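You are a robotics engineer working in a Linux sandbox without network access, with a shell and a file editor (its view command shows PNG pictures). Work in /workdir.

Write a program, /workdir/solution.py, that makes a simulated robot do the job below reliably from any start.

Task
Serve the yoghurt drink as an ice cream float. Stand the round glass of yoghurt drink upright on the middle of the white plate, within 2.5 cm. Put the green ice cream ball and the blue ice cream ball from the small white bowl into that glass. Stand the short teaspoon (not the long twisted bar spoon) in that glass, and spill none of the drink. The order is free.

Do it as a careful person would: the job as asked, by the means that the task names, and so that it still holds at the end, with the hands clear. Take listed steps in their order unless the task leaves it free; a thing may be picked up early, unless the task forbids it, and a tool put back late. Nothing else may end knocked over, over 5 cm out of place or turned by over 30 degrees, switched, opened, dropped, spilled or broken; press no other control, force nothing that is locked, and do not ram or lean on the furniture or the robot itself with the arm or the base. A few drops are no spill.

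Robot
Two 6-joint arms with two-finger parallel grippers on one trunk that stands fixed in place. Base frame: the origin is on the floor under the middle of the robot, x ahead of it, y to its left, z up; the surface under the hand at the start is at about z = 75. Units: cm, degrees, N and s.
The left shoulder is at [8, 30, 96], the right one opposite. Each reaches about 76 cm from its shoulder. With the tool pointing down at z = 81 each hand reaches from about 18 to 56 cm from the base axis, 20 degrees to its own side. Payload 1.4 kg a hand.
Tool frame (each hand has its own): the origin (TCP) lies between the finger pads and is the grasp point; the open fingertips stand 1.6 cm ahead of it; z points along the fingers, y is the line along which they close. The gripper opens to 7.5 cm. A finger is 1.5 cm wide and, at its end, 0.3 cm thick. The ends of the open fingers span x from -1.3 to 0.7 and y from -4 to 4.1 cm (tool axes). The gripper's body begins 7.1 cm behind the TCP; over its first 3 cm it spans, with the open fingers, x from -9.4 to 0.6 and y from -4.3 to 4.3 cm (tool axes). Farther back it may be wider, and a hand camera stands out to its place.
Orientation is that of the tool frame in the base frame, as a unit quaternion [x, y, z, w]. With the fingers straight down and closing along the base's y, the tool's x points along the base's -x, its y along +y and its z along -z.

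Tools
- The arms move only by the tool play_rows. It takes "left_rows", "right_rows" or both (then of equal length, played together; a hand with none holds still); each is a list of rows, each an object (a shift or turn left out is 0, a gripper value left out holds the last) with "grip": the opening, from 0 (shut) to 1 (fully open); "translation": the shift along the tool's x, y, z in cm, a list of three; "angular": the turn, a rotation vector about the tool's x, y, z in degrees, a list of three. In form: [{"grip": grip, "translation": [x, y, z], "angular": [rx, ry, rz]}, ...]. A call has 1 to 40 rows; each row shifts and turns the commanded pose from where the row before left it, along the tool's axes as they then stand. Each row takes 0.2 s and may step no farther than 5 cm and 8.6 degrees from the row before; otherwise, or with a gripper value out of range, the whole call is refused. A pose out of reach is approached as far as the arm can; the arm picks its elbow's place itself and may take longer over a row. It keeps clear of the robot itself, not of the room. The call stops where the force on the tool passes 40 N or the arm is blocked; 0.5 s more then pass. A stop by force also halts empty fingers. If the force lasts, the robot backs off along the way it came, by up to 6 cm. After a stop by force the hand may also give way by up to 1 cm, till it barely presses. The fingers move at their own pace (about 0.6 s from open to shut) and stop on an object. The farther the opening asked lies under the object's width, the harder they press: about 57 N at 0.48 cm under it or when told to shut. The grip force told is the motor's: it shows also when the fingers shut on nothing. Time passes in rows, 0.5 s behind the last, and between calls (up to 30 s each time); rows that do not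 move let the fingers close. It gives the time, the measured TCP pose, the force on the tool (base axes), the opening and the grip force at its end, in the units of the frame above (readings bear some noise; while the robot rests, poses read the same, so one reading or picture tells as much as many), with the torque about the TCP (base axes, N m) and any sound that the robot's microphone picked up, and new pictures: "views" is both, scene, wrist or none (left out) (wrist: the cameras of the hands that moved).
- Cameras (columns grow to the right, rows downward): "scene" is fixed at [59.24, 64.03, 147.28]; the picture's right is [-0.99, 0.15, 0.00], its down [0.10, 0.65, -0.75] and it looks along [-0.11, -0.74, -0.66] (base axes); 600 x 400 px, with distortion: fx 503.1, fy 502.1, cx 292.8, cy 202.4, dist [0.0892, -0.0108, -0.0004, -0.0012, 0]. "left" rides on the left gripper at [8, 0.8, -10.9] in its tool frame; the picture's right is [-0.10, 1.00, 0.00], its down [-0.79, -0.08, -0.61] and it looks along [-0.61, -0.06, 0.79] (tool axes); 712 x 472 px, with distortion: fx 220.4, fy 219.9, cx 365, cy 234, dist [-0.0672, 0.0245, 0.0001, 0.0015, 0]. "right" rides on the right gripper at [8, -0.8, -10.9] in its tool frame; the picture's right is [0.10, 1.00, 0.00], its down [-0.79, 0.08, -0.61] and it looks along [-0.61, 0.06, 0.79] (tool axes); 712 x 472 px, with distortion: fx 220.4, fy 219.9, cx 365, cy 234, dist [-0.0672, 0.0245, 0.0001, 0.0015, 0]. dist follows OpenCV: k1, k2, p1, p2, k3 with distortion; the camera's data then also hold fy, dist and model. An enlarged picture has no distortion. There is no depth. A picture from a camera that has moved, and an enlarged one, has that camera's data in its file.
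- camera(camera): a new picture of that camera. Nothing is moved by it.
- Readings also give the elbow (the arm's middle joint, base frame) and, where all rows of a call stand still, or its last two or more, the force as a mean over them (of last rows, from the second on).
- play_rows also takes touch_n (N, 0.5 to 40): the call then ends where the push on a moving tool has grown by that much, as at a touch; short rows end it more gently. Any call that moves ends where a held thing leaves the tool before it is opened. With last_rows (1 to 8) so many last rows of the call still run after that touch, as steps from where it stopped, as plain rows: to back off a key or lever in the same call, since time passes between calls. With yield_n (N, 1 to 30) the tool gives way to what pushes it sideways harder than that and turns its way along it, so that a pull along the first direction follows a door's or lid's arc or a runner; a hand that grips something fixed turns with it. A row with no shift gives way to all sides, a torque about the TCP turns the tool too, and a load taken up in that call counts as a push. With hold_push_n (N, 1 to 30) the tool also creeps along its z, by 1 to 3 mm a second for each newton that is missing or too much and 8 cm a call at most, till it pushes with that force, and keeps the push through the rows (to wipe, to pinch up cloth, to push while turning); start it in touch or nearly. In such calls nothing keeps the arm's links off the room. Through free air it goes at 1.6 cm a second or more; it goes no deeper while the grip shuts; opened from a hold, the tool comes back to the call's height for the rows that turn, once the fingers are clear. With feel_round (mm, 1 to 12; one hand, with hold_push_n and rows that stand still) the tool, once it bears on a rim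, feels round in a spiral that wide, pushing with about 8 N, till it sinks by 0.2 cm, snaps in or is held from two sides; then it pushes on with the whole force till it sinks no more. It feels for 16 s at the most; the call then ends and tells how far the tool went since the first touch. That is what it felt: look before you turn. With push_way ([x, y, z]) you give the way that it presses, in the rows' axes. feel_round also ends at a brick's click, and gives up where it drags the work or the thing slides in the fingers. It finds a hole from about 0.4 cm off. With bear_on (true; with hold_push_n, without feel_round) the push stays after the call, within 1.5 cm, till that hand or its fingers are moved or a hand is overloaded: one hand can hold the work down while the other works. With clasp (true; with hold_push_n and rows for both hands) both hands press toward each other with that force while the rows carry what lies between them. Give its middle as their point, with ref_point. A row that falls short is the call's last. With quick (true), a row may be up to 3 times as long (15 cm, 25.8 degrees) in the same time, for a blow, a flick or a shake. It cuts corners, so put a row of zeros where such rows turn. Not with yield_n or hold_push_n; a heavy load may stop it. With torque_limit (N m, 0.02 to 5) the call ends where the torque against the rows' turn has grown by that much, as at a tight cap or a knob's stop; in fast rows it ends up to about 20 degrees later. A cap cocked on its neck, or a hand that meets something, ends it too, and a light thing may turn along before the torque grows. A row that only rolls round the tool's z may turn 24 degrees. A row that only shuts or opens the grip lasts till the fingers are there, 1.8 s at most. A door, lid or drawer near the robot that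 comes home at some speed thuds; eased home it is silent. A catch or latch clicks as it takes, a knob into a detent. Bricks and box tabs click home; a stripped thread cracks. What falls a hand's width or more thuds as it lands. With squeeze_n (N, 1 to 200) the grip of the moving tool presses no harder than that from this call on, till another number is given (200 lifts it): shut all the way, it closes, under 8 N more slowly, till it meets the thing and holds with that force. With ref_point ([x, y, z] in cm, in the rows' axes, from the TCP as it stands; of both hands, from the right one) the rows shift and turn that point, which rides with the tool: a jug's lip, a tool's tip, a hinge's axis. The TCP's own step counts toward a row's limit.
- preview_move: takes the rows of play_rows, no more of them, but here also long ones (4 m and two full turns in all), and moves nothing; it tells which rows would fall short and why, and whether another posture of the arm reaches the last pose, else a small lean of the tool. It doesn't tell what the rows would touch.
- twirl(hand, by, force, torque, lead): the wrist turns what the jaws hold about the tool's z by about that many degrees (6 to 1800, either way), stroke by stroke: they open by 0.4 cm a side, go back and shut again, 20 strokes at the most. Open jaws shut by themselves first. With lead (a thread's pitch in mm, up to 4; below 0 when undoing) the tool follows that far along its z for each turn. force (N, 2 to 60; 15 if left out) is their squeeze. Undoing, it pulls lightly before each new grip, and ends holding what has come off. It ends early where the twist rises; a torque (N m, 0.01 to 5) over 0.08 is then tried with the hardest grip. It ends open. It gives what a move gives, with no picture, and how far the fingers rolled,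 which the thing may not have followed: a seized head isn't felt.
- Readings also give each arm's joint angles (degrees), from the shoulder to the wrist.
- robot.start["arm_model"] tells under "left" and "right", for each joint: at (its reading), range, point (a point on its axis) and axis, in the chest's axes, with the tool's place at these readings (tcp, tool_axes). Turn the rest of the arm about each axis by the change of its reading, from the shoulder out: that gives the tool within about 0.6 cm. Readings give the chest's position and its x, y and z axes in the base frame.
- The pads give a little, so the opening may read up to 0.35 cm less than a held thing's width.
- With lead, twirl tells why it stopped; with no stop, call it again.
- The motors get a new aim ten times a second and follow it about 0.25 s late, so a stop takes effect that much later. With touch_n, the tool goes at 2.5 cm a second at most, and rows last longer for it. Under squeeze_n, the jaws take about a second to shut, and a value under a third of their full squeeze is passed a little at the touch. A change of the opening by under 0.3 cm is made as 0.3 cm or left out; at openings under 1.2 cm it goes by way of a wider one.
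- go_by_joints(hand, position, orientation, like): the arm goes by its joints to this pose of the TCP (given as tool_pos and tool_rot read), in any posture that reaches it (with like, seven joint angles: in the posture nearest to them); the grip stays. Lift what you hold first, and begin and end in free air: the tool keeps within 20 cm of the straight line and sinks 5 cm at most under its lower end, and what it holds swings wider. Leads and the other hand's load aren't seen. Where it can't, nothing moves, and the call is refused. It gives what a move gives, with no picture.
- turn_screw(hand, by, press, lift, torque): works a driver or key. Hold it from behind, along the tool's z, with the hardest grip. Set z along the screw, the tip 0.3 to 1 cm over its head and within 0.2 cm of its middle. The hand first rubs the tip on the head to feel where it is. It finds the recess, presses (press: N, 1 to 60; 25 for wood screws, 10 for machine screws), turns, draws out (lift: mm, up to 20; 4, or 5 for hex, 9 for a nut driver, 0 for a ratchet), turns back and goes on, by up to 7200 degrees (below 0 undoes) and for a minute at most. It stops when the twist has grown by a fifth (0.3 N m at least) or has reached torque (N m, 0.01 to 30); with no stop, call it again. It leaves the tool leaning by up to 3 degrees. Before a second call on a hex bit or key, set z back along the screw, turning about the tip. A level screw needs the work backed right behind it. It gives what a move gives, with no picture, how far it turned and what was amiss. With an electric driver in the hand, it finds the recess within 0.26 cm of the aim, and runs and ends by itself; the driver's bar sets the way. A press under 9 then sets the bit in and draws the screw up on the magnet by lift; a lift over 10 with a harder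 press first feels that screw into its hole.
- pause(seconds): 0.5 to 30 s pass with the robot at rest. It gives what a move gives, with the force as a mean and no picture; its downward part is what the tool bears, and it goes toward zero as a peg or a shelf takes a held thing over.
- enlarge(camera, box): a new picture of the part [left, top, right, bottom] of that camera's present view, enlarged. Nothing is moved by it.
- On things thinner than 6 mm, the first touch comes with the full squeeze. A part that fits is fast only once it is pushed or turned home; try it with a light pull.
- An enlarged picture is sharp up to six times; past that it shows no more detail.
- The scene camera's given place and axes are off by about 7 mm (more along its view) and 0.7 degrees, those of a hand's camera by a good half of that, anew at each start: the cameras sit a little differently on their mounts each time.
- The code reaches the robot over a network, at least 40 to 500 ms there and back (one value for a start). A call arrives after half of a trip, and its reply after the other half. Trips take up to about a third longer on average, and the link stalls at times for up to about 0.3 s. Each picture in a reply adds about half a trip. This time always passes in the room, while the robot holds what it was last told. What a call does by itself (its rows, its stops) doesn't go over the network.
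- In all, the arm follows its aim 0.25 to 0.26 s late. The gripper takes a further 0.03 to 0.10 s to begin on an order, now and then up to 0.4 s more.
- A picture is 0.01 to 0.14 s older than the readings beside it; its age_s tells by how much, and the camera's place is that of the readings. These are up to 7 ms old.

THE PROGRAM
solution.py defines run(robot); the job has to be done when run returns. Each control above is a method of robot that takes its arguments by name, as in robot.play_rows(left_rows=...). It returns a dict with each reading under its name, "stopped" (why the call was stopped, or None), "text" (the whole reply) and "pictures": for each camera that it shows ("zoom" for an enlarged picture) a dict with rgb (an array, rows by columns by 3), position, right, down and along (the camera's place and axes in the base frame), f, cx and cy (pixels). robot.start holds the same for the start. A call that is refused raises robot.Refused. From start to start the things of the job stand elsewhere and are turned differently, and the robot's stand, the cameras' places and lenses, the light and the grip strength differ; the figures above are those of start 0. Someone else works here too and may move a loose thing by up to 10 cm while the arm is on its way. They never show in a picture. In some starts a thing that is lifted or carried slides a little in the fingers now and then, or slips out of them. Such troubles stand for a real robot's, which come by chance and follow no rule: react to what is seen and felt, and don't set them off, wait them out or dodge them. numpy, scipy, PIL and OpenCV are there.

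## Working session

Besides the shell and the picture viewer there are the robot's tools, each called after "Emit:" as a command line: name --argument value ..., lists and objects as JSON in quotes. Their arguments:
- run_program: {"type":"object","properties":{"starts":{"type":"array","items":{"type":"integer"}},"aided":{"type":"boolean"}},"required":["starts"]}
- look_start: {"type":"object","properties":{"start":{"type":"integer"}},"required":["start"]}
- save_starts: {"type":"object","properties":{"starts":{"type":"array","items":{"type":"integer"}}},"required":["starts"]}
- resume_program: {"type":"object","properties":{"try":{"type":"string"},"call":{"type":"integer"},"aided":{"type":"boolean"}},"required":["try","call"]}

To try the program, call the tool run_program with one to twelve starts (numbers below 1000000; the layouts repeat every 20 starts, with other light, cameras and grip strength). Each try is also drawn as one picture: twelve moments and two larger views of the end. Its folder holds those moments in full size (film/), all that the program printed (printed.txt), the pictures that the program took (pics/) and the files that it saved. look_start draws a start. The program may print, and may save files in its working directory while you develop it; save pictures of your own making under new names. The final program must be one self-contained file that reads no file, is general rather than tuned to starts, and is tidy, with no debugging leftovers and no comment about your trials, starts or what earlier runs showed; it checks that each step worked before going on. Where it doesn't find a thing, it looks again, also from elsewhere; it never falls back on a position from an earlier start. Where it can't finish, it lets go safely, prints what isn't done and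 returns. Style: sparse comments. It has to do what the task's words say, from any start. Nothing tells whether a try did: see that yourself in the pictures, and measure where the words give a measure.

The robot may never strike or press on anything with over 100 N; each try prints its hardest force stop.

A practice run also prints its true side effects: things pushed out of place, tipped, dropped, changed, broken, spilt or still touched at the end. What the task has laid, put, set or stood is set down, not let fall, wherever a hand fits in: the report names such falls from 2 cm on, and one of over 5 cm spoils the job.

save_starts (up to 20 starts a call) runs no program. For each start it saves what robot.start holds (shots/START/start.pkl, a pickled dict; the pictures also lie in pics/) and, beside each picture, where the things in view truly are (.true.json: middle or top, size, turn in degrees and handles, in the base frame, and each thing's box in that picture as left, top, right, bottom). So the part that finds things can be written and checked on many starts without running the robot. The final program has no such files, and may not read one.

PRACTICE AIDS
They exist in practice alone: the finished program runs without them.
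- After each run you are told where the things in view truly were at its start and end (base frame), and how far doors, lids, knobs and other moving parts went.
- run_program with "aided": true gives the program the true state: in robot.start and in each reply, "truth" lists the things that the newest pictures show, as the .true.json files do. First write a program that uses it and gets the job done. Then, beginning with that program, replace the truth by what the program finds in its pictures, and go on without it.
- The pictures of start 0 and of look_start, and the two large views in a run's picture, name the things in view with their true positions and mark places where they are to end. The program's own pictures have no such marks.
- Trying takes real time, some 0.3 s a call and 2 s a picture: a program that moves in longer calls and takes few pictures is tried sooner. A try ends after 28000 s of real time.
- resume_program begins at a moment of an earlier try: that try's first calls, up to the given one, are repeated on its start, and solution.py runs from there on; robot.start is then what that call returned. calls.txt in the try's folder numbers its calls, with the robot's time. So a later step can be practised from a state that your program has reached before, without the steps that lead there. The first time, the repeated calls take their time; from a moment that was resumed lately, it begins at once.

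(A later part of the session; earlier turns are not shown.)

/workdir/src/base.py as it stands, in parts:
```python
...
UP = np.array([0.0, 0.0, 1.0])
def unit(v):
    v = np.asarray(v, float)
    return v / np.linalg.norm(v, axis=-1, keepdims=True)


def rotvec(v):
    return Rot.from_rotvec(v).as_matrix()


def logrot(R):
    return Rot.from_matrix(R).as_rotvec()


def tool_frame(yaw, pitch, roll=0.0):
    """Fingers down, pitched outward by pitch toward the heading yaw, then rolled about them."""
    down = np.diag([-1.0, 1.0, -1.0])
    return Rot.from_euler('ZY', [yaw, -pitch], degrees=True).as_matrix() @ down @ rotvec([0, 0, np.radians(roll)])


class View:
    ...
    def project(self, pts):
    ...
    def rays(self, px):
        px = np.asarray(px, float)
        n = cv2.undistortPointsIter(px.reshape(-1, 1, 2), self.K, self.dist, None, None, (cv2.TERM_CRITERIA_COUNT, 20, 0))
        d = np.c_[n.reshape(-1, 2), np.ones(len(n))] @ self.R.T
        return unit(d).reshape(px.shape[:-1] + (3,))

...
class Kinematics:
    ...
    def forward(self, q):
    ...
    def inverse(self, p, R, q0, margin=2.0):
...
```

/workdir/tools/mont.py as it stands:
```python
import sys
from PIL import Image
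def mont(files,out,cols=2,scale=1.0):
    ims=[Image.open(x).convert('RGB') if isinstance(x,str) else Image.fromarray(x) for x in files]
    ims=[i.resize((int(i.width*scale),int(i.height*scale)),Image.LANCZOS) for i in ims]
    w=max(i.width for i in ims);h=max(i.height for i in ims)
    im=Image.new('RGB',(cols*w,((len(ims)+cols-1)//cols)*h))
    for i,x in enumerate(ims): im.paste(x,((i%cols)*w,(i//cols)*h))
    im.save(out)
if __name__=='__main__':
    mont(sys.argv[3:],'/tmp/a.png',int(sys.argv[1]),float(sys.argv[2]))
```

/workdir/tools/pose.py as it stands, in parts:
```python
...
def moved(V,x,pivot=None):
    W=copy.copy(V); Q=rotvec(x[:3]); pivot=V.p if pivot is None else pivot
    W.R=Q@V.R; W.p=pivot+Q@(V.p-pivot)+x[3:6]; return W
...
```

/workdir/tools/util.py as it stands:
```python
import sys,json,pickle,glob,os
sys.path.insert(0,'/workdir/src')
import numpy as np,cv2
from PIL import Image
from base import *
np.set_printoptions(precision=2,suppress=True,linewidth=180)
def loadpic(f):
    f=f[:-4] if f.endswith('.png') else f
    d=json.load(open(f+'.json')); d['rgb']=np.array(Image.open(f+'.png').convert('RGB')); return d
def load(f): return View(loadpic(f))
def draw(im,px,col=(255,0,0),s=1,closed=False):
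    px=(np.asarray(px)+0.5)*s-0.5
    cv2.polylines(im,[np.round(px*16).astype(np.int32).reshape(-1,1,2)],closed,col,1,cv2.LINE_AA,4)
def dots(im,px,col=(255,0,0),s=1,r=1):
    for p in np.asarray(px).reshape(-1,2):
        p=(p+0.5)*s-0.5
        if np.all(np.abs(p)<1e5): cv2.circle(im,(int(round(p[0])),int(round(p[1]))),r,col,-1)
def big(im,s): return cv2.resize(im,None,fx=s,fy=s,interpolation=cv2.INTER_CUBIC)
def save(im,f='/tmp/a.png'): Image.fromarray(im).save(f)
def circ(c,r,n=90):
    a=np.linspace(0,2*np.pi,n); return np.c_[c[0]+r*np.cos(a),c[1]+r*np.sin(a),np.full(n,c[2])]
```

View /tmp/a.png

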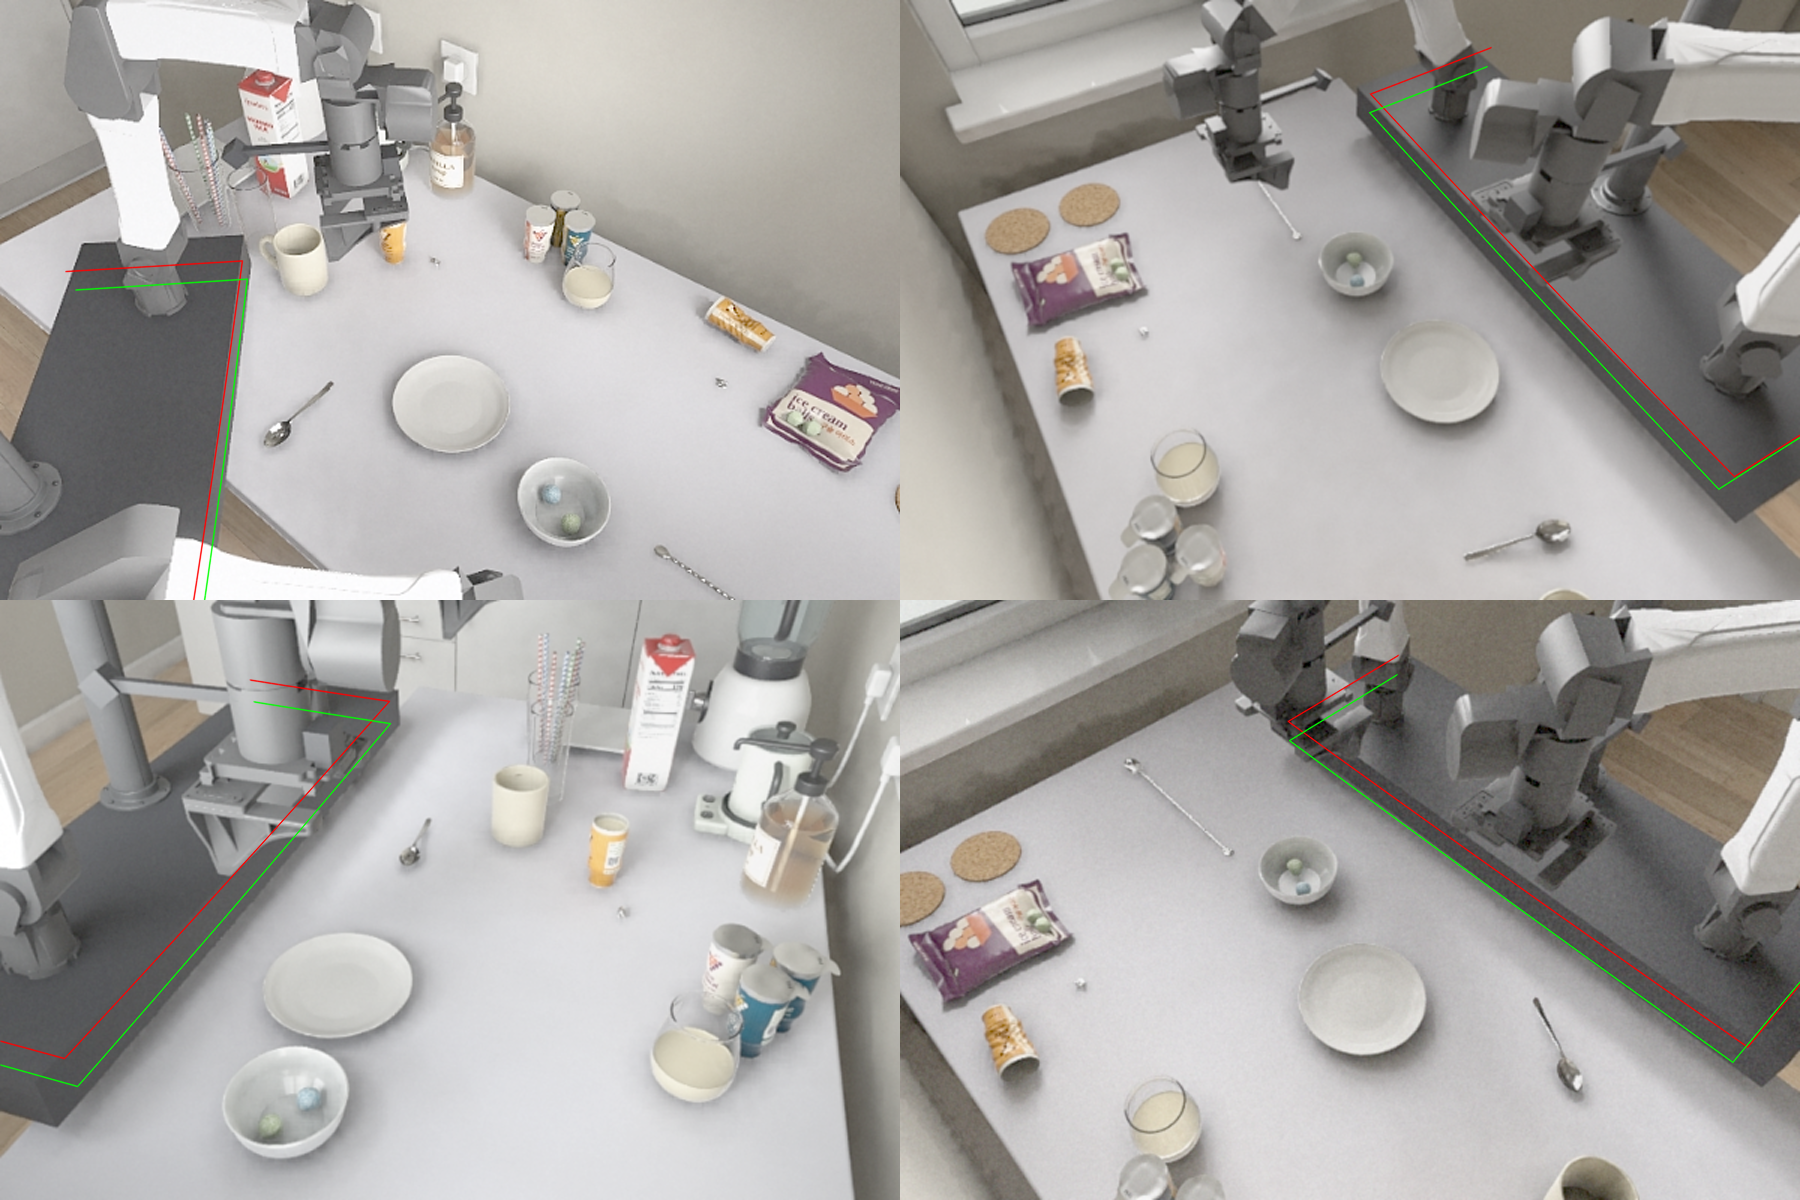

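```bash
cd /workdir && cat > src/arm1.py <<'E'

class Arm:
    def __init__(self, robot, side):
        self.robot, self.side = robot, side
        s = robot.start
        self.kin = Kinematics(s['arm_model'][side], s['chest position'], s['chest axes'])
        self.read(s)
        self.cp, self.cR = self.p.copy(), self.R.copy()
        self.base = self.kin.point[0]

    def read(self, r):
        h = self.side
        if h + '_tool_pos' in r:
            self.p = np.array(r[h + '_tool_pos'], float)
            self.R = Rot.from_quat(r[h + '_tool_rot']).as_matrix()
            self.q = np.array(r[h + '_joint angles'], float)[self.kin.live]
            self.width = r[h + '_gripper_width']
            self.force = np.array(r[h + '_wrist_force'], float)
        if 'truth' in r:
            for t in r['truth']: TRUTH[t['name']] = t
        self.last = r

    def play(self, poses, grip=None, rest=0, tag='', **kw):
        rows, p, R = [], self.cp, self.cR
        for p1, R1 in poses:
            rows.append({'translation': (R.T @ (p1 - p)).tolist(), 'angular': np.degrees(logrot(R.T @ R1)).tolist()})
            p, R = p1, R1
        rows += [{'translation': [0, 0, 0]} for _ in range(rest)]
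        if grip is not None:
            rows[0]['grip'] = grip / 7.5
        for i in range(0, len(rows), 40):
            r = self.robot.play_rows(**{self.side + '_rows': rows[i:i + 40]}, **kw)
            self.read(r)
            if r['stopped']: break
        self.cp, self.cR = p, R
        extra = [l for l in r['text'].split('\n') if not l.startswith(('time', 'left_', 'right_', 'chest')) and 'allow a turn' not in l]
        print(self.side[0], tag, r['time'], 'cmd', p.round(2), 'err', (self.p - p).round(2), np.degrees(logrot(self.R @ R.T)).round(1), 'F', self.force, 'w', self.width, r[self.side + '_finger_force'], r['stopped'], extra or '')
        if r['stopped'] or any('out of reach' in e for e in extra):
            self.cp, self.cR = self.p.copy(), self.R.copy()
        return r

    def line(self, p, R=None, step=2.0, turn=5.0, **kw):
        p = np.array(p, float)
        R = self.cR if R is None else R
        w = logrot(self.cR.T @ R)
        n = max(1, int(np.ceil(max(np.linalg.norm(p - self.cp) / step, np.degrees(np.linalg.norm(w)) / turn))))
        s = np.arange(1, n + 1) / n
        s = 0.5 * s + 0.25 * (1 - np.cos(np.pi * s))
        return self.play([(self.cp + (p - self.cp) * k, self.cR @ rotvec(w * k)) for k in s], **kw)

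    def settle(self, p, tol=0.12, tries=4):
        for _ in range(tries):
            e = p - self.p
            if np.linalg.norm(e) < tol: break
            self.line(self.cp + e, tag='settle')

    def travel(self, p, R, **kw):
        q, e = self.kin.inverse(np.array(p, float), R, self.q)
        if e > 0.1:
            q, e = self.kin.inverse(np.array(p, float), R, np.array([0, 20, 90, 30, 90, 0.]))
        print('travel', q.round(0), round(e, 2))
        q0, _ = self.kin.inverse(self.cp, self.cR, self.q, 0)
        n = 2
        while True:
            P = [self.kin.forward(q0 + (q - q0) * k)[:2] for k in np.arange(0, n + 1) / n]
            if max(np.linalg.norm(a[0] - b[0]) for a, b in zip(P, P[1:])) < 3 and max(np.linalg.norm(logrot(a[1].T @ b[1])) for a, b in zip(P, P[1:])) < np.radians(7): break
            n += 1
        return self.play(P[1:], **kw)

    def grip(self, w, **kw):
        return self.play([(self.cp, self.cR)], grip=w, rest=kw.pop('rest', 0), tag='grip', **kw)

TRUTH = {}
LOG = []
def azimuth(v): return np.degrees(np.arctan2(v[1], v[0]))

class Eye:
    def __init__(self, robot):
        self.robot = robot
        self.V = View(robot.start['pictures']['scene']) if 'scene' in robot.start['pictures'] else View(robot.camera(camera='scene')['pictures']['scene'])
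    def note(self, r):
        for t in r.get('truth', []): TRUTH[t['name']] = t
        return r
    def zoom(self, p, w):
        cx, cy = self.V.project(p)
        cx = np.clip(cx, w, 599 - w); cy = np.clip(cy, w / 1.5, 399 - w / 1.5)
        return self.note(self.robot.enlarge(camera='scene', box=[int(cx-w), int(cy-w/1.5), int(cx+w), int(cy+w/1.5)]))
    def hand(self, A, p=None, w=100):
        r = self.note(self.robot.camera(camera=A.side))
        if p is not None:
            cx, cy = View(r['pictures'][A.side]).project(p)
            cx = np.clip(cx, w, 711 - w); cy = np.clip(cy, w / 1.5, 471 - w / 1.5)
            r = self.note(self.robot.enlarge(camera=A.side, box=[int(cx-w), int(cy-w/1.5), int(cx+w), int(cy+w/1.5)]))
        return r
def tr(n): return np.array(TRUTH[n]['centre'], float)
def show(n): t = TRUTH[n]; print('   TRUE', n, t['centre'], t['yaw'], t['tilt'], t['foot_top_z'])
E
cat > src/e4.py <<'E'

def run(robot):
    np.set_printoptions(precision=2, suppress=True, linewidth=200)
    A = Arm(robot, 'right'); E = Eye(robot)
    g = tr('round glass')
    d = g - A.base
    yaw = azimuth(d); u = unit([d[0], d[1], 0])
    pitch = 57
    R = tool_frame(yaw, pitch)
    G = g * [1, 1, 0] + [0, 0, 83.0] - 0.2 * u
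    A.travel(G - 12 * u + 6 * UP, R)
    E.hand(A, g, 110)
    g = tr('round glass'); G = g * [1, 1, 0] + [0, 0, 83.0] - 0.2 * u
    A.line(G - 6.5 * u + 0.5 * UP); A.settle(G - 6.5 * u + 0.5 * UP)
    E.hand(A, g + UP, 120)
    g = tr('round glass'); G = g * [1, 1, 0] + [0, 0, 83.0] - 0.2 * u
    A.line(A.cp + G - A.p, step=0.7); A.settle(G)
    E.hand(A, g + UP, 140); E.zoom(g + 3 * UP, 100); show('round glass')
    A.grip(0, squeeze_n=25, rest=3)
    E.hand(A, g + UP, 140); E.zoom(g + 3 * UP, 100); show('round glass')
    z0 = A.p[2]
    A.line(A.cp + 3.5 * UP, step=0.5)
    E.hand(A, g + UP, 140); E.zoom(g + 4 * UP, 100); show('round glass')
    P = tr('side plate')
    d = P - A.base; yaw2 = azimuth(d) - 20
    R2 = tool_frame(yaw2, pitch)
    P1 = P * [1, 1, 0] + [0, 0, z0 + 3.5]
    print(A.kin.inverse(P1, R2, A.q))
    A.line(P1, R2, step=1.2, turn=2); A.settle(P1)
    E.hand(A, P1 - 3 * UP, 140); E.zoom(P1 - 3 * UP, 100); show('round glass'); show('side plate')
    for k in range(9):
        A.line(A.cp - 0.5 * UP, step=0.25, rest=2)
        print(A.p)
        if k >= 3:
            E.zoom(P1 - 3 * UP, 100); show('round glass')
    A.grip(7.5, rest=2)
    E.zoom(P1 - 3 * UP, 100); show('round glass')
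    u = unit(R2[:, 2] * [1, 1, 0])
    A.line(A.cp - 2 * u + 5 * UP, step=0.7)
    E.hand(A, P1 - 5 * UP, 140); E.zoom(P1 - 3 * UP, 100); show('round glass')
E
(echo import pickle; cat src/base.py src/arm1.py src/e4.py) > solution.py
```

```text
(no output)
```

Emit:
run_program --starts '[18]' --aided true

```text
start 18: the program ran to its end; ended at 48 s after 52 calls; force stops 0; side effects: none; picture: runs/006_start18/film.png
truly, at the start (base frame, cm): round glass middle [70.2, -5.9, 79.6], turned -90.0 degrees; side plate middle [34.0, -5.0, 76.0], turned -90.0 degrees; green ice cream ball middle [33.0, -26.0, 76.7], turned -90.0 degrees; blue ice cream ball middle [35.0, -22.0, 76.7], turned -90.0 degrees; teaspoon middle [44.1, 17.1, 75.7], turned -156.0 degrees; glass top [70.2, -5.9, 75.4], turned -90.0 degrees; mug middle [42.0, 34.5, 79.7], turned 110.0 degrees; small bowl middle [34.0, -24.0, 77.3], turned -90.0 degrees; tall glass middle [44.0, 45.0, 82.5], turned -90.0 degrees; paper straw middle [42.3, 53.1, 85.8], turned -84.0 degrees; paper straw middle [43.5, 53.5, 85.8], turned -50.0 degrees; paper straw middle [44.3, 54.1, 85.8], turned -37.0 degrees; paper straw middle [44.7, 54.8, 85.8], turned -26.0 degrees; paper straw middle [39.5, 58.0, 85.8], turned 145.0 degrees; paper straw middle [45.0, 55.7, 85.8], turned -14.0 degrees; paper straw middle [40.2, 58.6, 85.8], turned 134.0 degrees
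truly, at the end (base frame, cm): round glass middle [36.8, -4.9, 80.5], turned -92.0 degrees; side plate middle [33.2, -4.9, 76.0], turned -89.0 degrees; green ice cream ball middle [33.0, -26.0, 76.7], turned -90.0 degrees; blue ice cream ball middle [35.0, -22.0, 76.7], turned -90.0 degrees; teaspoon middle [44.1, 17.1, 75.7], turned -156.0 degrees; glass top [37.3, -4.9, 76.3], turned -92.0 degrees; small bowl middle [34.0, -24.0, 77.3], turned -90.0 degrees; mug middle [42.0, 34.5, 79.7], turned 110.0 degrees; tall glass middle [44.0, 45.0, 82.5], turned -90.0 degrees; paper straw middle [42.3, 53.1, 85.8], turned -84.0 degrees; paper straw middle [43.5, 53.5, 85.8], turned -50.0 degrees; paper straw middle [44.3, 54.1, 85.8], turned -37.0 degrees; paper straw middle [44.7, 54.8, 85.8], turned -26.0 degrees; paper straw middle [39.5, 58.0, 85.8], turned 145.0 degrees; paper straw middle [45.0, 55.7, 85.8], turned -14.0 degrees; paper straw middle [40.2, 58.6, 85.8], turned 134.0 degrees
  0.6] F [ 3.9  1.3 -6.6] w 7.42 21.8 None 
r settle 26.0 cmd [34.64 -4.48 88.2 ] err [-0.93 -0.98 -1.99] [-2.6  2.7  0.4] F [-0.9 -1.4 -6. ] w 7.42 22.3 None 
r settle 26.9 cmd [34.93 -4.02 88.75] err [-0.9  -0.84 -1.89] [-2.5  2.7  0.7] F [ 0.2 -0.9 -4.8] w 7.42 21.3 None 
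r settle 27.8 cmd [34.9  -4.16 88.65] err [-0.83 -0.73 -1.74] [-2.4  2.6  0.6] F [ 0.6  1.2 -5.4] w 7.42 21.8 None 
r settle 28.6 cmd [34.83 -4.27 88.5 ] err [-0.74 -0.66 -1.59] [-2.4  2.6  0.5] F [ 1.8  2.2 -3.1] w 7.42 21.6 None 
   TRUE round glass [36.1, -5.5, 83.3] -90.0 11 [78.0, 88.7]
   TRUE side plate [33.1, -4.9, 76.0] -91.0 0 [75.0, 77.0]
r  30.6 cmd [34.83 -4.27 88.  ] err [-0.7  -0.49 -0.98] [-1.9  2.2  0.7] F [ 0.5 -1.2 -0.8] w 7.42 21.8 None 
[34.13 -4.76 87.02]
r  32.1 cmd [34.83 -4.27 87.5 ] err [-0.68 -0.49 -0.88] [-1.8  2.2  0.6] F [-0.1 -0.2  0.2] w 7.42 21.9 None 
[34.15 -4.76 86.62]
r  33.5 cmd [34.83 -4.27 87.  ] err [-0.65 -0.45 -0.9 ] [-1.8  2.1  0.6] F [ 0.2 -1.   1.6] w 7.42 22.0 None 
[34.18 -4.72 86.1 ]
r  35.0 cmd [34.83 -4.27 86.5 ] err [-0.71 -0.59 -0.96] [-1.9  2.1  0.5] F [-1.   0.1  0.3] w 7.42 22.1 None 
[34.12 -4.86 85.54]
   TRUE round glass [36.2, -5.4, 82.0] -90.0 12 [76.6, 87.4]
r  36.6 cmd [34.83 -4.27 86.  ] err [-0.73 -0.55 -0.97] [-1.8  2.1  0.6] F [-0.4 -0.9 -0.5] w 7.42 21.7 None 
[34.1  -4.82 85.03]
   TRUE round glass [36.2, -5.4, 81.5] -90.0 12 [76.1, 86.9]
r  38.3 cmd [34.83 -4.27 85.5 ] err [-0.74 -0.51 -0.9 ] [-1.8  2.1  0.6] F [-0.5  0.1  0.6] w 7.42 21.7 None 
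[34.09 -4.78 84.6 ]
   TRUE round glass [36.2, -5.3, 81.1] -90.0 12 [75.6, 86.5]
r  39.9 cmd [34.83 -4.27 85.  ] err [-0.68 -0.44 -0.86] [-1.7  1.9  0.7] F [ 0.2 -0.4  1. ] w 7.42 21.8 None 
[34.15 -4.71 84.14]
   TRUE round glass [36.3, -5.3, 80.6] -90.0 12 [75.2, 86.0]
r  41.6 cmd [34.83 -4.27 84.5 ] err [-0.36 -0.21 -0.4 ] [-1.   1.2  0.4] F [ 0.5 -0.2  2.1] w 7.4 21.9 None 
[34.47 -4.48 84.1 ]
   TRUE round glass [36.6, -5.0, 80.5] -91.0 9 [75.3, 85.7]
r  43.2 cmd [34.83 -4.27 84.  ] err [-0.09 -0.02 -0.01] [-0.4  0.2  0.1] F [-1.7 -1.4  3.5] w 7.4 21.3 None 
[34.74 -4.29 83.99]
   TRUE round glass [36.8, -4.8, 80.5] -91.0 6 [75.4, 85.5]
r grip 44.7 cmd [34.83 -4.27 84.  ] err [-0.05 -0.03  0.01] [-0.4  0.2  0.1] F [-0.6 -1.5  3.4] w 7.5 0.0 None 
   TRUE round glass [36.8, -4.8, 80.5] -92.0 6 [75.4, 85.5]
r  47.1 cmd [32.97 -5.01 89.  ] err [ 0.02  0.05 -0.3 ] [-0.2  0.3  0.5] F [ 2.2  1.3 -2.3] w 7.5 0.0 None 
   TRUE round glass [36.8, -4.9, 80.5] -92.0 6 [75.4, 85.5]
```

```bash
cd /workdir/runs/006_start18 && head -24 printed.txt | cut -c1-200; ls pics/*.png | tr '\n' ' '; python3 ../../tools/mont.py 4 0.7 $(ls pics/*.png | tail -n +4 | head -16)
```

```text
travel [ 21.  33.  99. -10.  90.   0.] 0.02
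r  3.8 cmd [ 58.76 -10.19  88.99] err [-0.08  0.18  0.74] [ 0.4 -0.5 -0.1] F [-5.5 -1.9  1.7] w 7.5 0.1 None 
r  5.7 cmd [63.93 -8.26 83.5 ] err [-0.01  0.17  0.55] [ 0.5 -0.6 -0.2] F [-9.7 -3.8  2.3] w 7.5 0.0 None 
r settle 6.5 cmd [63.94 -8.42 82.95] err [-0.08  0.22  0.53] [ 0.3 -0.1 -0.3] F [-2.4 -2.   1.3] w 7.5 0.1 None 
r  9.6 cmd [70.09 -6.19 82.47] err [-0.05  0.23  0.87] [ 0.5 -0.4 -0.1] F [-11.5  -3.9   2.5] w 7.5 0.1 None 
r settle 10.4 cmd [70.06 -6.2  82.13] err [0.05 0.28 1.23] [ 0.6 -0.3  0. ] F [-5.6 -1.1  1.9] w 7.5 0.1 None 
r settle 11.3 cmd [69.96 -6.25 81.77] err [0.23 0.33 1.59] [ 0.7 -0.7  0.1] F [1.9 1.6 3.1] w 7.5 0.2 None 
r settle 12.1 cmd [69.79 -6.3  81.41] err [0.67 0.49 1.85] [ 1.1 -2.1  0. ] F [4.6 3.2 3. ] w 7.5 0.6 None 
r settle 13.0 cmd [69.34 -6.46 81.15] err [1.05 0.62 2.16] [ 1.6 -3.2  0. ] F [12.6  4.4  0.3] w 7.5 0.3 None 
   TRUE round glass [71.8, -5.3, 79.6] -93.0 0 [75.0, 84.2]
r grip 15.2 cmd [69.34 -6.46 81.15] err [1.02 0.64 2.11] [ 1.5 -3.2 -0. ] F [4.8 2.8 2.4] w 7.45 22.4 None 
   TRUE round glass [71.8, -5.3, 79.6] -93.0 0 [75.0, 84.2]
r  17.9 cmd [69.34 -6.46 84.65] err [ 0.03  0.28 -1.12] [ 0.3 -0.1 -0.1] F [ 8.2  3.4 -4.2] w 7.45 22.7 None 
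   TRUE round glass [70.7, -5.8, 79.6] -93.0 0 [75.0, 84.2]
(array([ 50.18,   3.93, 146.77, -24.26, 113.52,  16.42]), 0.0009485760812633837)
r  25.2 cmd [34.   -5.   86.76] err [-0.64 -0.52 -1.44] [-2.1  2.4  0.6] F [ 3.9  1.3 -6.6] w 7.42 21.8 None 
r settle 26.0 cmd [34.64 -4.48 88.2 ] err [-0.93 -0.98 -1.99] [-2.6  2.7  0.4] F [-0.9 -1.4 -6. ] w 7.42 22.3 None 
r settle 26.9 cmd [34.93 -4.02 88.75] err [-0.9  -0.84 -1.89] [-2.5  2.7  0.7] F [ 0.2 -0.9 -4.8] w 7.42 21.3 None 
r settle 27.8 cmd [34.9  -4.16 88.65] err [-0.83 -0.73 -1.74] [-2.4  2.6  0.6] F [ 0.6  1.2 -5.4] w 7.42 21.8 None 
r settle 28.6 cmd [34.83 -4.27 88.5 ] err [-0.74 -0.66 -1.59] [-2.4  2.6  0.5] F [ 1.8  2.2 -3.1] w 7.42 21.6 None 
   TRUE round glass [36.1, -5.5, 83.3] -90.0 11 [78.0, 88.7]
   TRUE side plate [33.1, -4.9, 76.0] -91.0 0 [75.0, 77.0]
r  30.6 cmd [34.83 -4.27 88.  ] err [-0.7  -0.49 -0.98] [-1.9  2.2  0.7] F [ 0.5 -1.2 -0.8] w 7.42 21.8 None 
[34.13 -4.76 87.02]
pics/000_left.png pics/000_right.png pics/000_scene.png pics/002_right.png pics/003_zoom.png pics/007_right.png pics/008_zoom.png pics/015_right.png pics/016_zoom.png pics/017_zoom.png pics/019_right.png pics/020_zoom.png pics/021_zoom.png pics/024_right.png pics/025_zoom.png pics/026_zoom.png pics/033_right.png pics/034_zoom.png pics/035_zoom.png pics/041_zoom.png pics/044_zoom.png pics/046_zoom.png pics/048_zoom.png pics/050_zoom.png pics/053_zoom.png pics/055_zoom.png pics/058_right.png pics/059_zoom.png pics/060_zoom.png 
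```

View /tmp/a.png

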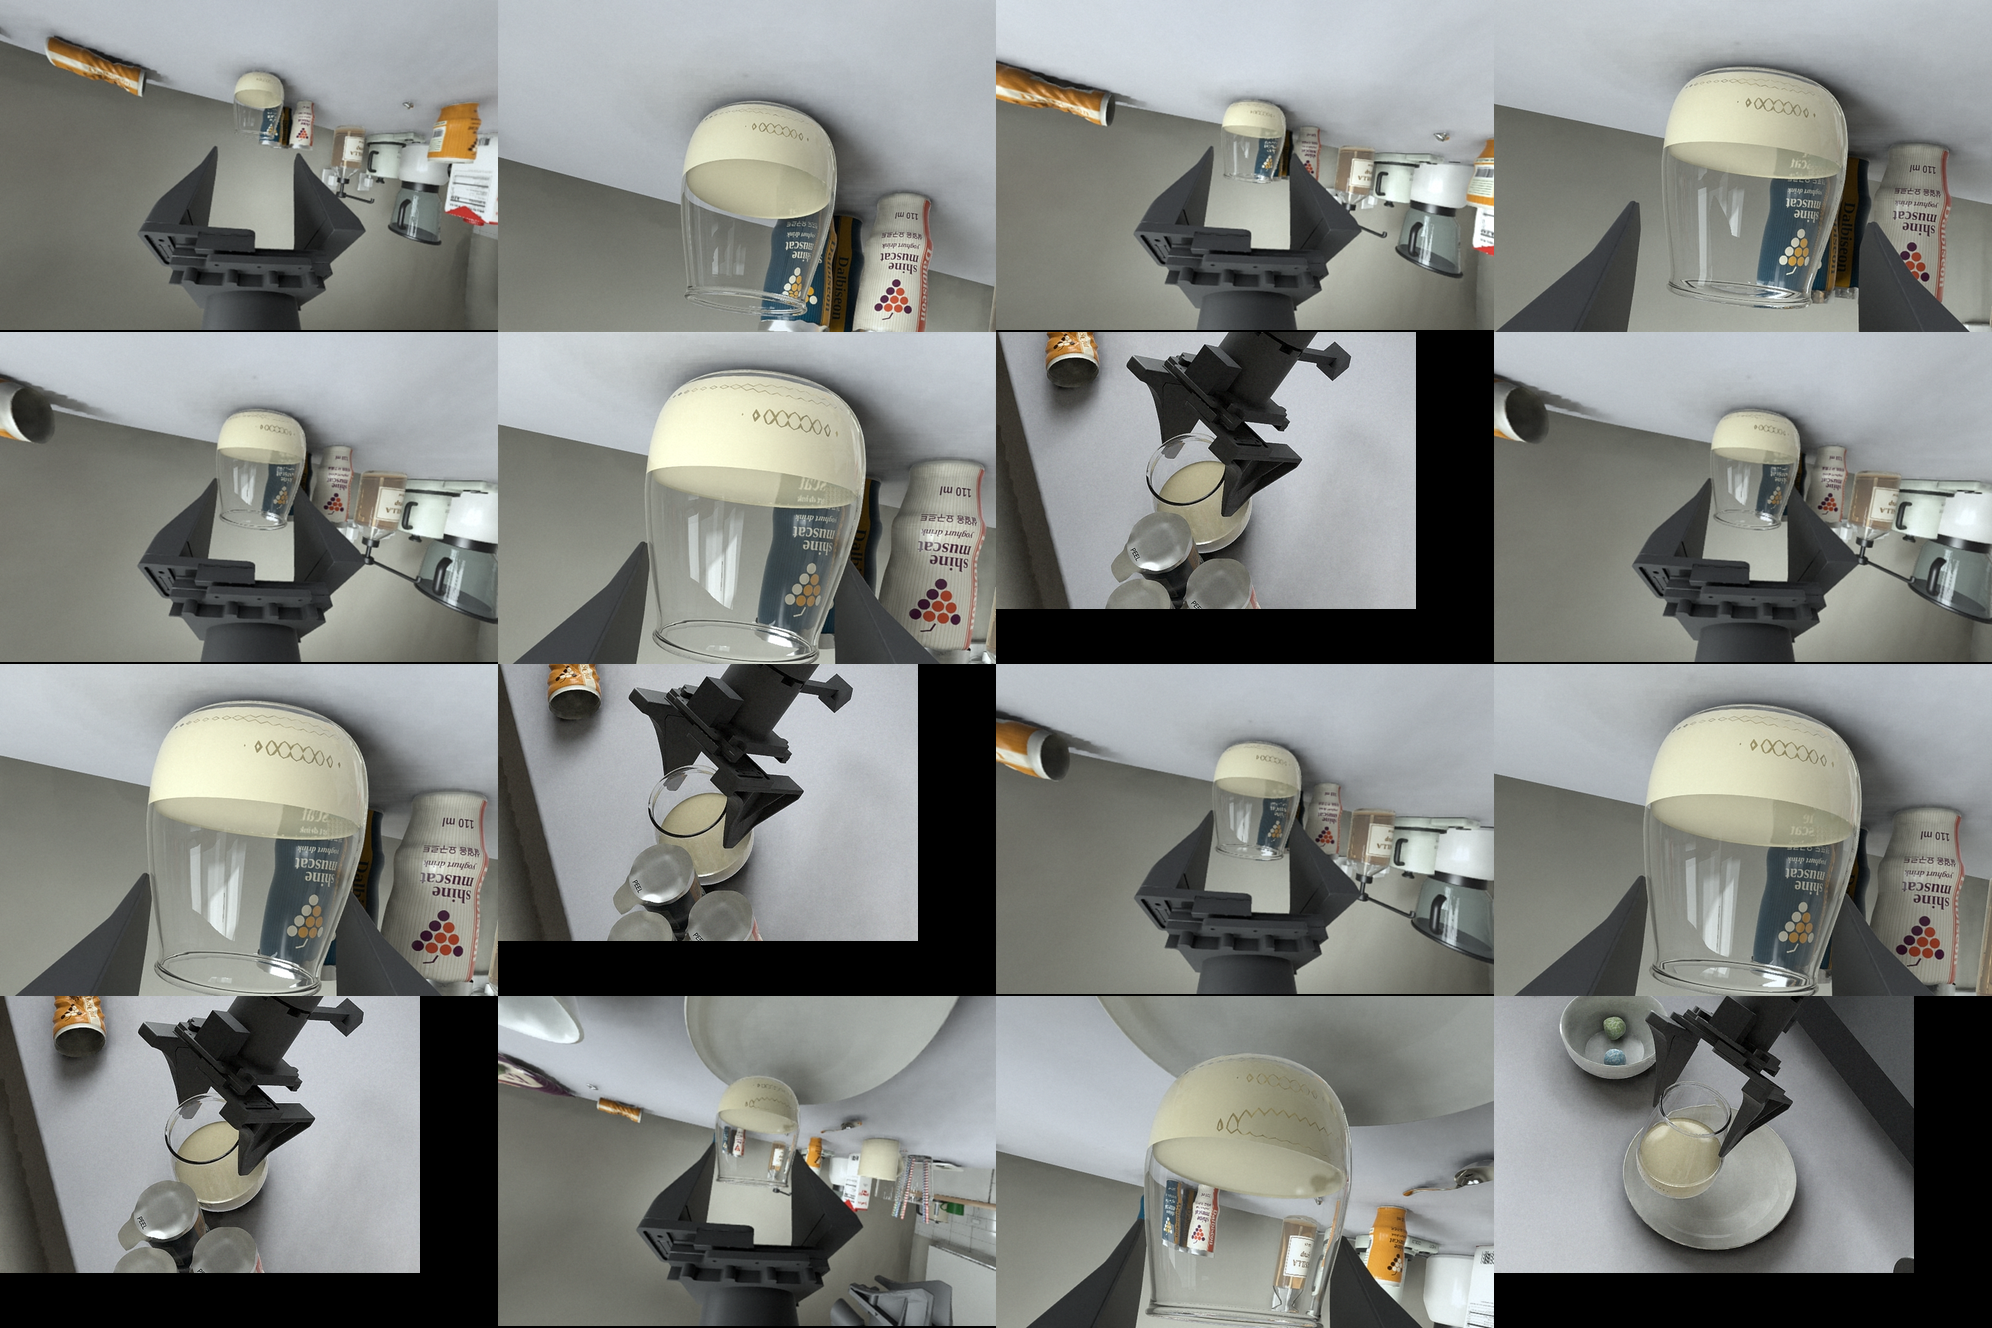

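```bash
cd /workdir && cat > /tmp/g.py <<'E'
import sys; sys.path.insert(0,'/workdir/tools')
from util import *
V=load('/workdir/runs/006_start18/pics/016_zoom')
im=big(V.rgb[40:472,170:570],3)
for x in range(180,570,20): cv2.line(im,((x-170)*3+1,0),((x-170)*3+1,8),(255,0,0)); cv2.putText(im,str(x),((x-170)*3-10,20),0,0.4,(255,0,0))
for y in range(60,472,20): cv2.line(im,(0,(y-40)*3+1),(8,(y-40)*3+1),(255,0,0)); cv2.putText(im,str(y),(10,(y-40)*3+5),0,0.4,(255,0,0))
save(im)
E
python3 /tmp/g.py
```

```text
(no output)
```

View /tmp/a.png

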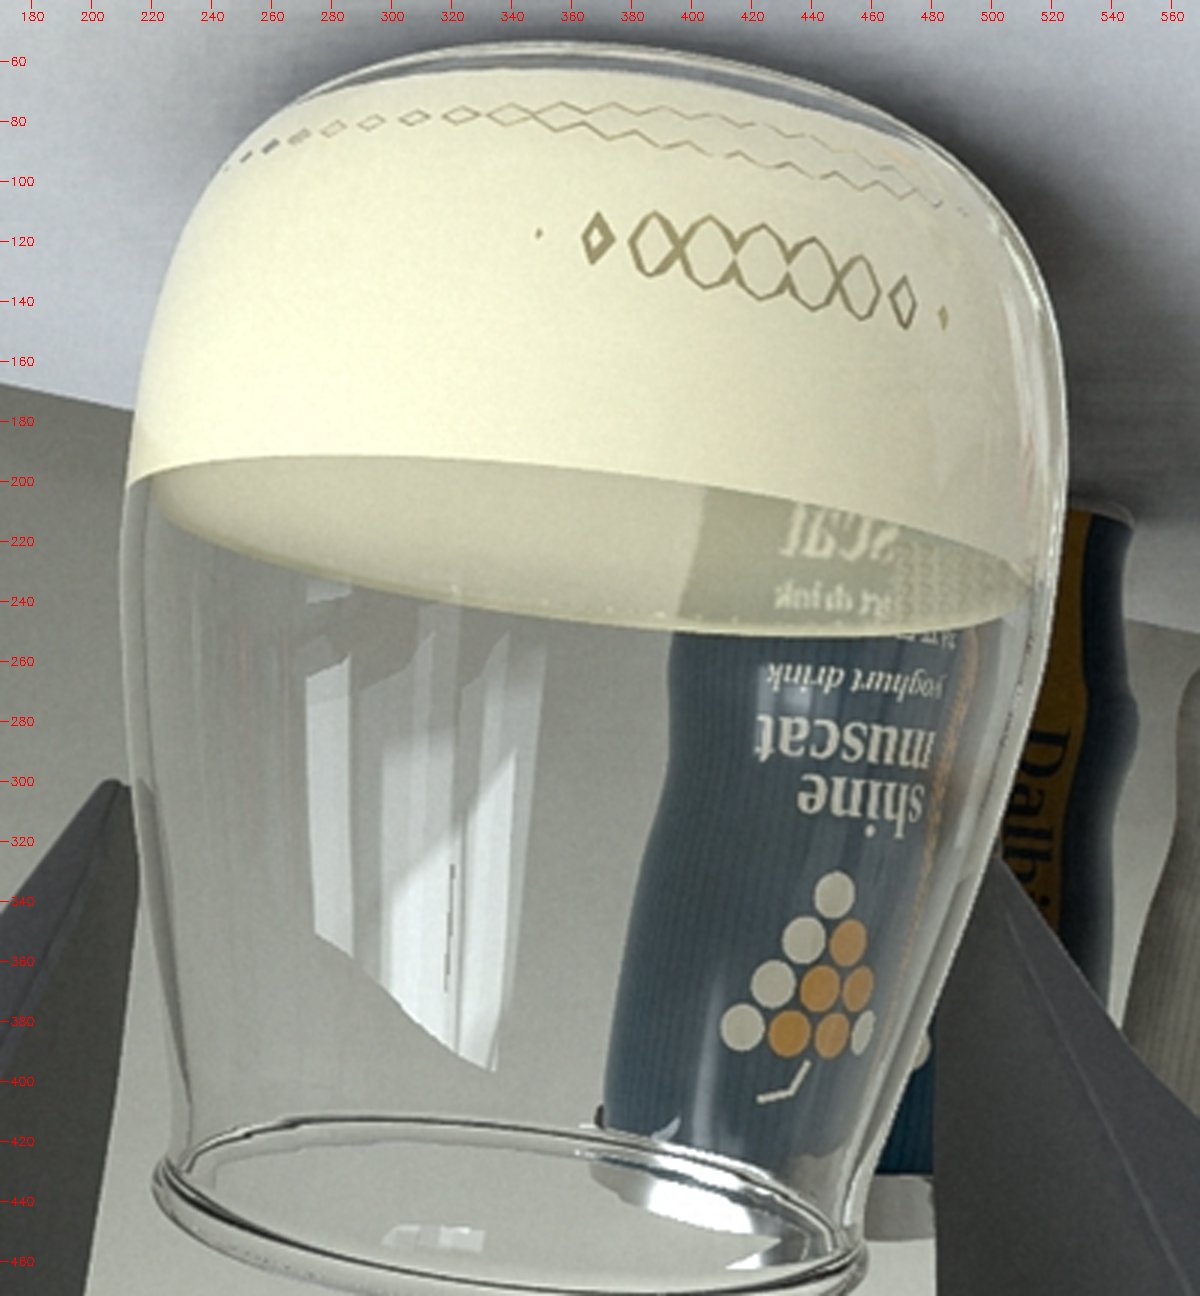

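```bash
cd /workdir && cat > /tmp/g.py <<'E'
import sys; sys.path.insert(0,'/workdir/tools')
from util import *
from pose import moved
from scipy.interpolate import PchipInterpolator
V=load('/workdir/runs/006_start18/pics/016_zoom')
f=lambda P:(np.array(P,float)+0.5)/3-0.5+[170,40]
sil=f([(550,39),(450,46),(350,76),(280,112),(220,165),(180,235),(150,320),(132,420),(122,500),(119,600),(124,700),(131,790),(142,880),(160,980),(178,1070),(186,1130),(650,47),(750,68),(850,101),(930,142),(990,200),(1040,270),(1063,350),(1069,440),(1064,530),(1054,620),(1036,720),(1010,820),(975,905),(940,995),(900,1090),(873,1170),(863,1225)])
rim=f([(152,1190),(160,1215),(200,1248),(300,1282),(868,1255),(858,1285)])
liq=f([(130,484),(160,470),(240,458),(340,454),(450,457),(560,467),(700,484),(800,502),(900,528),(980,558),(1030,585)])
Z=np.array([0,0.3,0.8,1.5,2.2,3,4,5,6,7,8,8.8])
def prof(x): return PchipInterpolator(Z,x[8:20])
zs=np.linspace(0,8.8,177)
def cam(x):
    W=moved(V,np.r_[x[:2],0,x[2:5]]); return W
c0=np.array([71.8,-5.3,75])
def raydist(W,px,z):
    d=W.rays(px); o=W.p-c0
    # distance from axis at height z, along ray
    t=(z[:,None]-o[2])/d[None,:,2]; return np.linalg.norm(o[:2]+t[...,None]*d[None,:,:2],axis=-1)
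def circdist(W,px,z,r):
    P=W.project(circ(c0+[0,0,z],r,1500)); return np.linalg.norm(P[None]-px[:,None],axis=-1).min(1)/40
def res(x):
    W=cam(x); d=W.rays(sil); o=W.p-c0
    t=np.linspace(8,24,800); P=o+t[:,None,None]*d[None]
    r=np.linalg.norm(P[...,:2],axis=-1); z=P[...,2]
    pr=prof(x); zz=z.clip(0,8.8); D=((r-pr(zz))/np.sqrt(1+pr(zz,1)**2))
    D=np.where(z<0,np.hypot(np.maximum(r-x[8],0),z),D)
    return np.r_[D.min(0),circdist(W,rim,9.05,x[5]),circdist(W,liq,x[6],pr(x[6])-0.05),(pr(zs).max()-4.03)*10,0.03*np.diff(np.diff(x[8:20])/np.diff(Z)),x[7],0.1*(x[8]-2.6)]
x0=np.r_[0,0,0,0,0,3.3,3.4,0,2.6,3.1,3.5,3.85,4,4.03,4,3.85,3.65,3.45,3.25,3.1]
s=least_squares(res,x0,diff_step=1e-3,x_scale=[.05,.05]+[1]*18);x=s.x;print(x,np.abs(s.fun).max(),s.fun)
print(np.degrees(x[:2]),list(zip(Z,x[8:].round(2))))
W=cam(x)
im=big(V.rgb,2)
draw(im,W.project(circ(c0+[0,0,9.05],x[5])),s=2)
draw(im,W.project(circ(c0+[0,0,x[6]],prof(x)(x[6])-.05)),s=2)
for z in Z: draw(im,W.project(circ(c0+[0,0,z],prof(x)(z))),(0,0,255),s=2)
save(im[:,300:1200])
E
python3 /tmp/g.py
```

```text
[ 0.1  -0.28  0.79  0.06 -5.01  4.57  4.13  0.    0.89  0.27  2.1   3.12  3.55  3.78  3.94  4.03  3.94  3.82  3.72  3.47] 0.19420457392367468 [ 0.03  0.05  0.    0.01  0.01 -0.02 -0.01 -0.02 -0.02 -0.07 -0.05 -0.    0.   -0.02 -0.01 -0.08 -0.12  0.    0.    0.   -0.02  0.01  0.01  0.01  0.   -0.01 -0.03  0.03  0.01
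 -0.02  0.02  0.03  0.05  0.06  0.07  0.14  0.06  0.19  0.    0.07  0.06  0.03  0.01  0.    0.02  0.01  0.02  0.03  0.05  0.05 -0.01  0.17 -0.07 -0.03 -0.01 -0.   -0.   -0.01
 -0.    0.   -0.01  0.   -0.17]
[  5.72 -16.31] [(np.float64(0.0), np.float64(0.89)), (np.float64(0.3), np.float64(0.27)), (np.float64(0.8), np.float64(2.1)), (np.float64(1.5), np.float64(3.12)), (np.float64(2.2), np.float64(3.55)), (np.float64(3.0), np.float64(3.78)), (np.float64(4.0), np.float64(3.94)), (np.float64(5.0), np.float64(4.03)), (np.float64(6.0), np.float64(3.94)), (np.float64(7.0), np.float64(3.82)), (np.float64(8.0), np.float64(3.72)), (np.float64(8.8), np.float64(3.47))]
```

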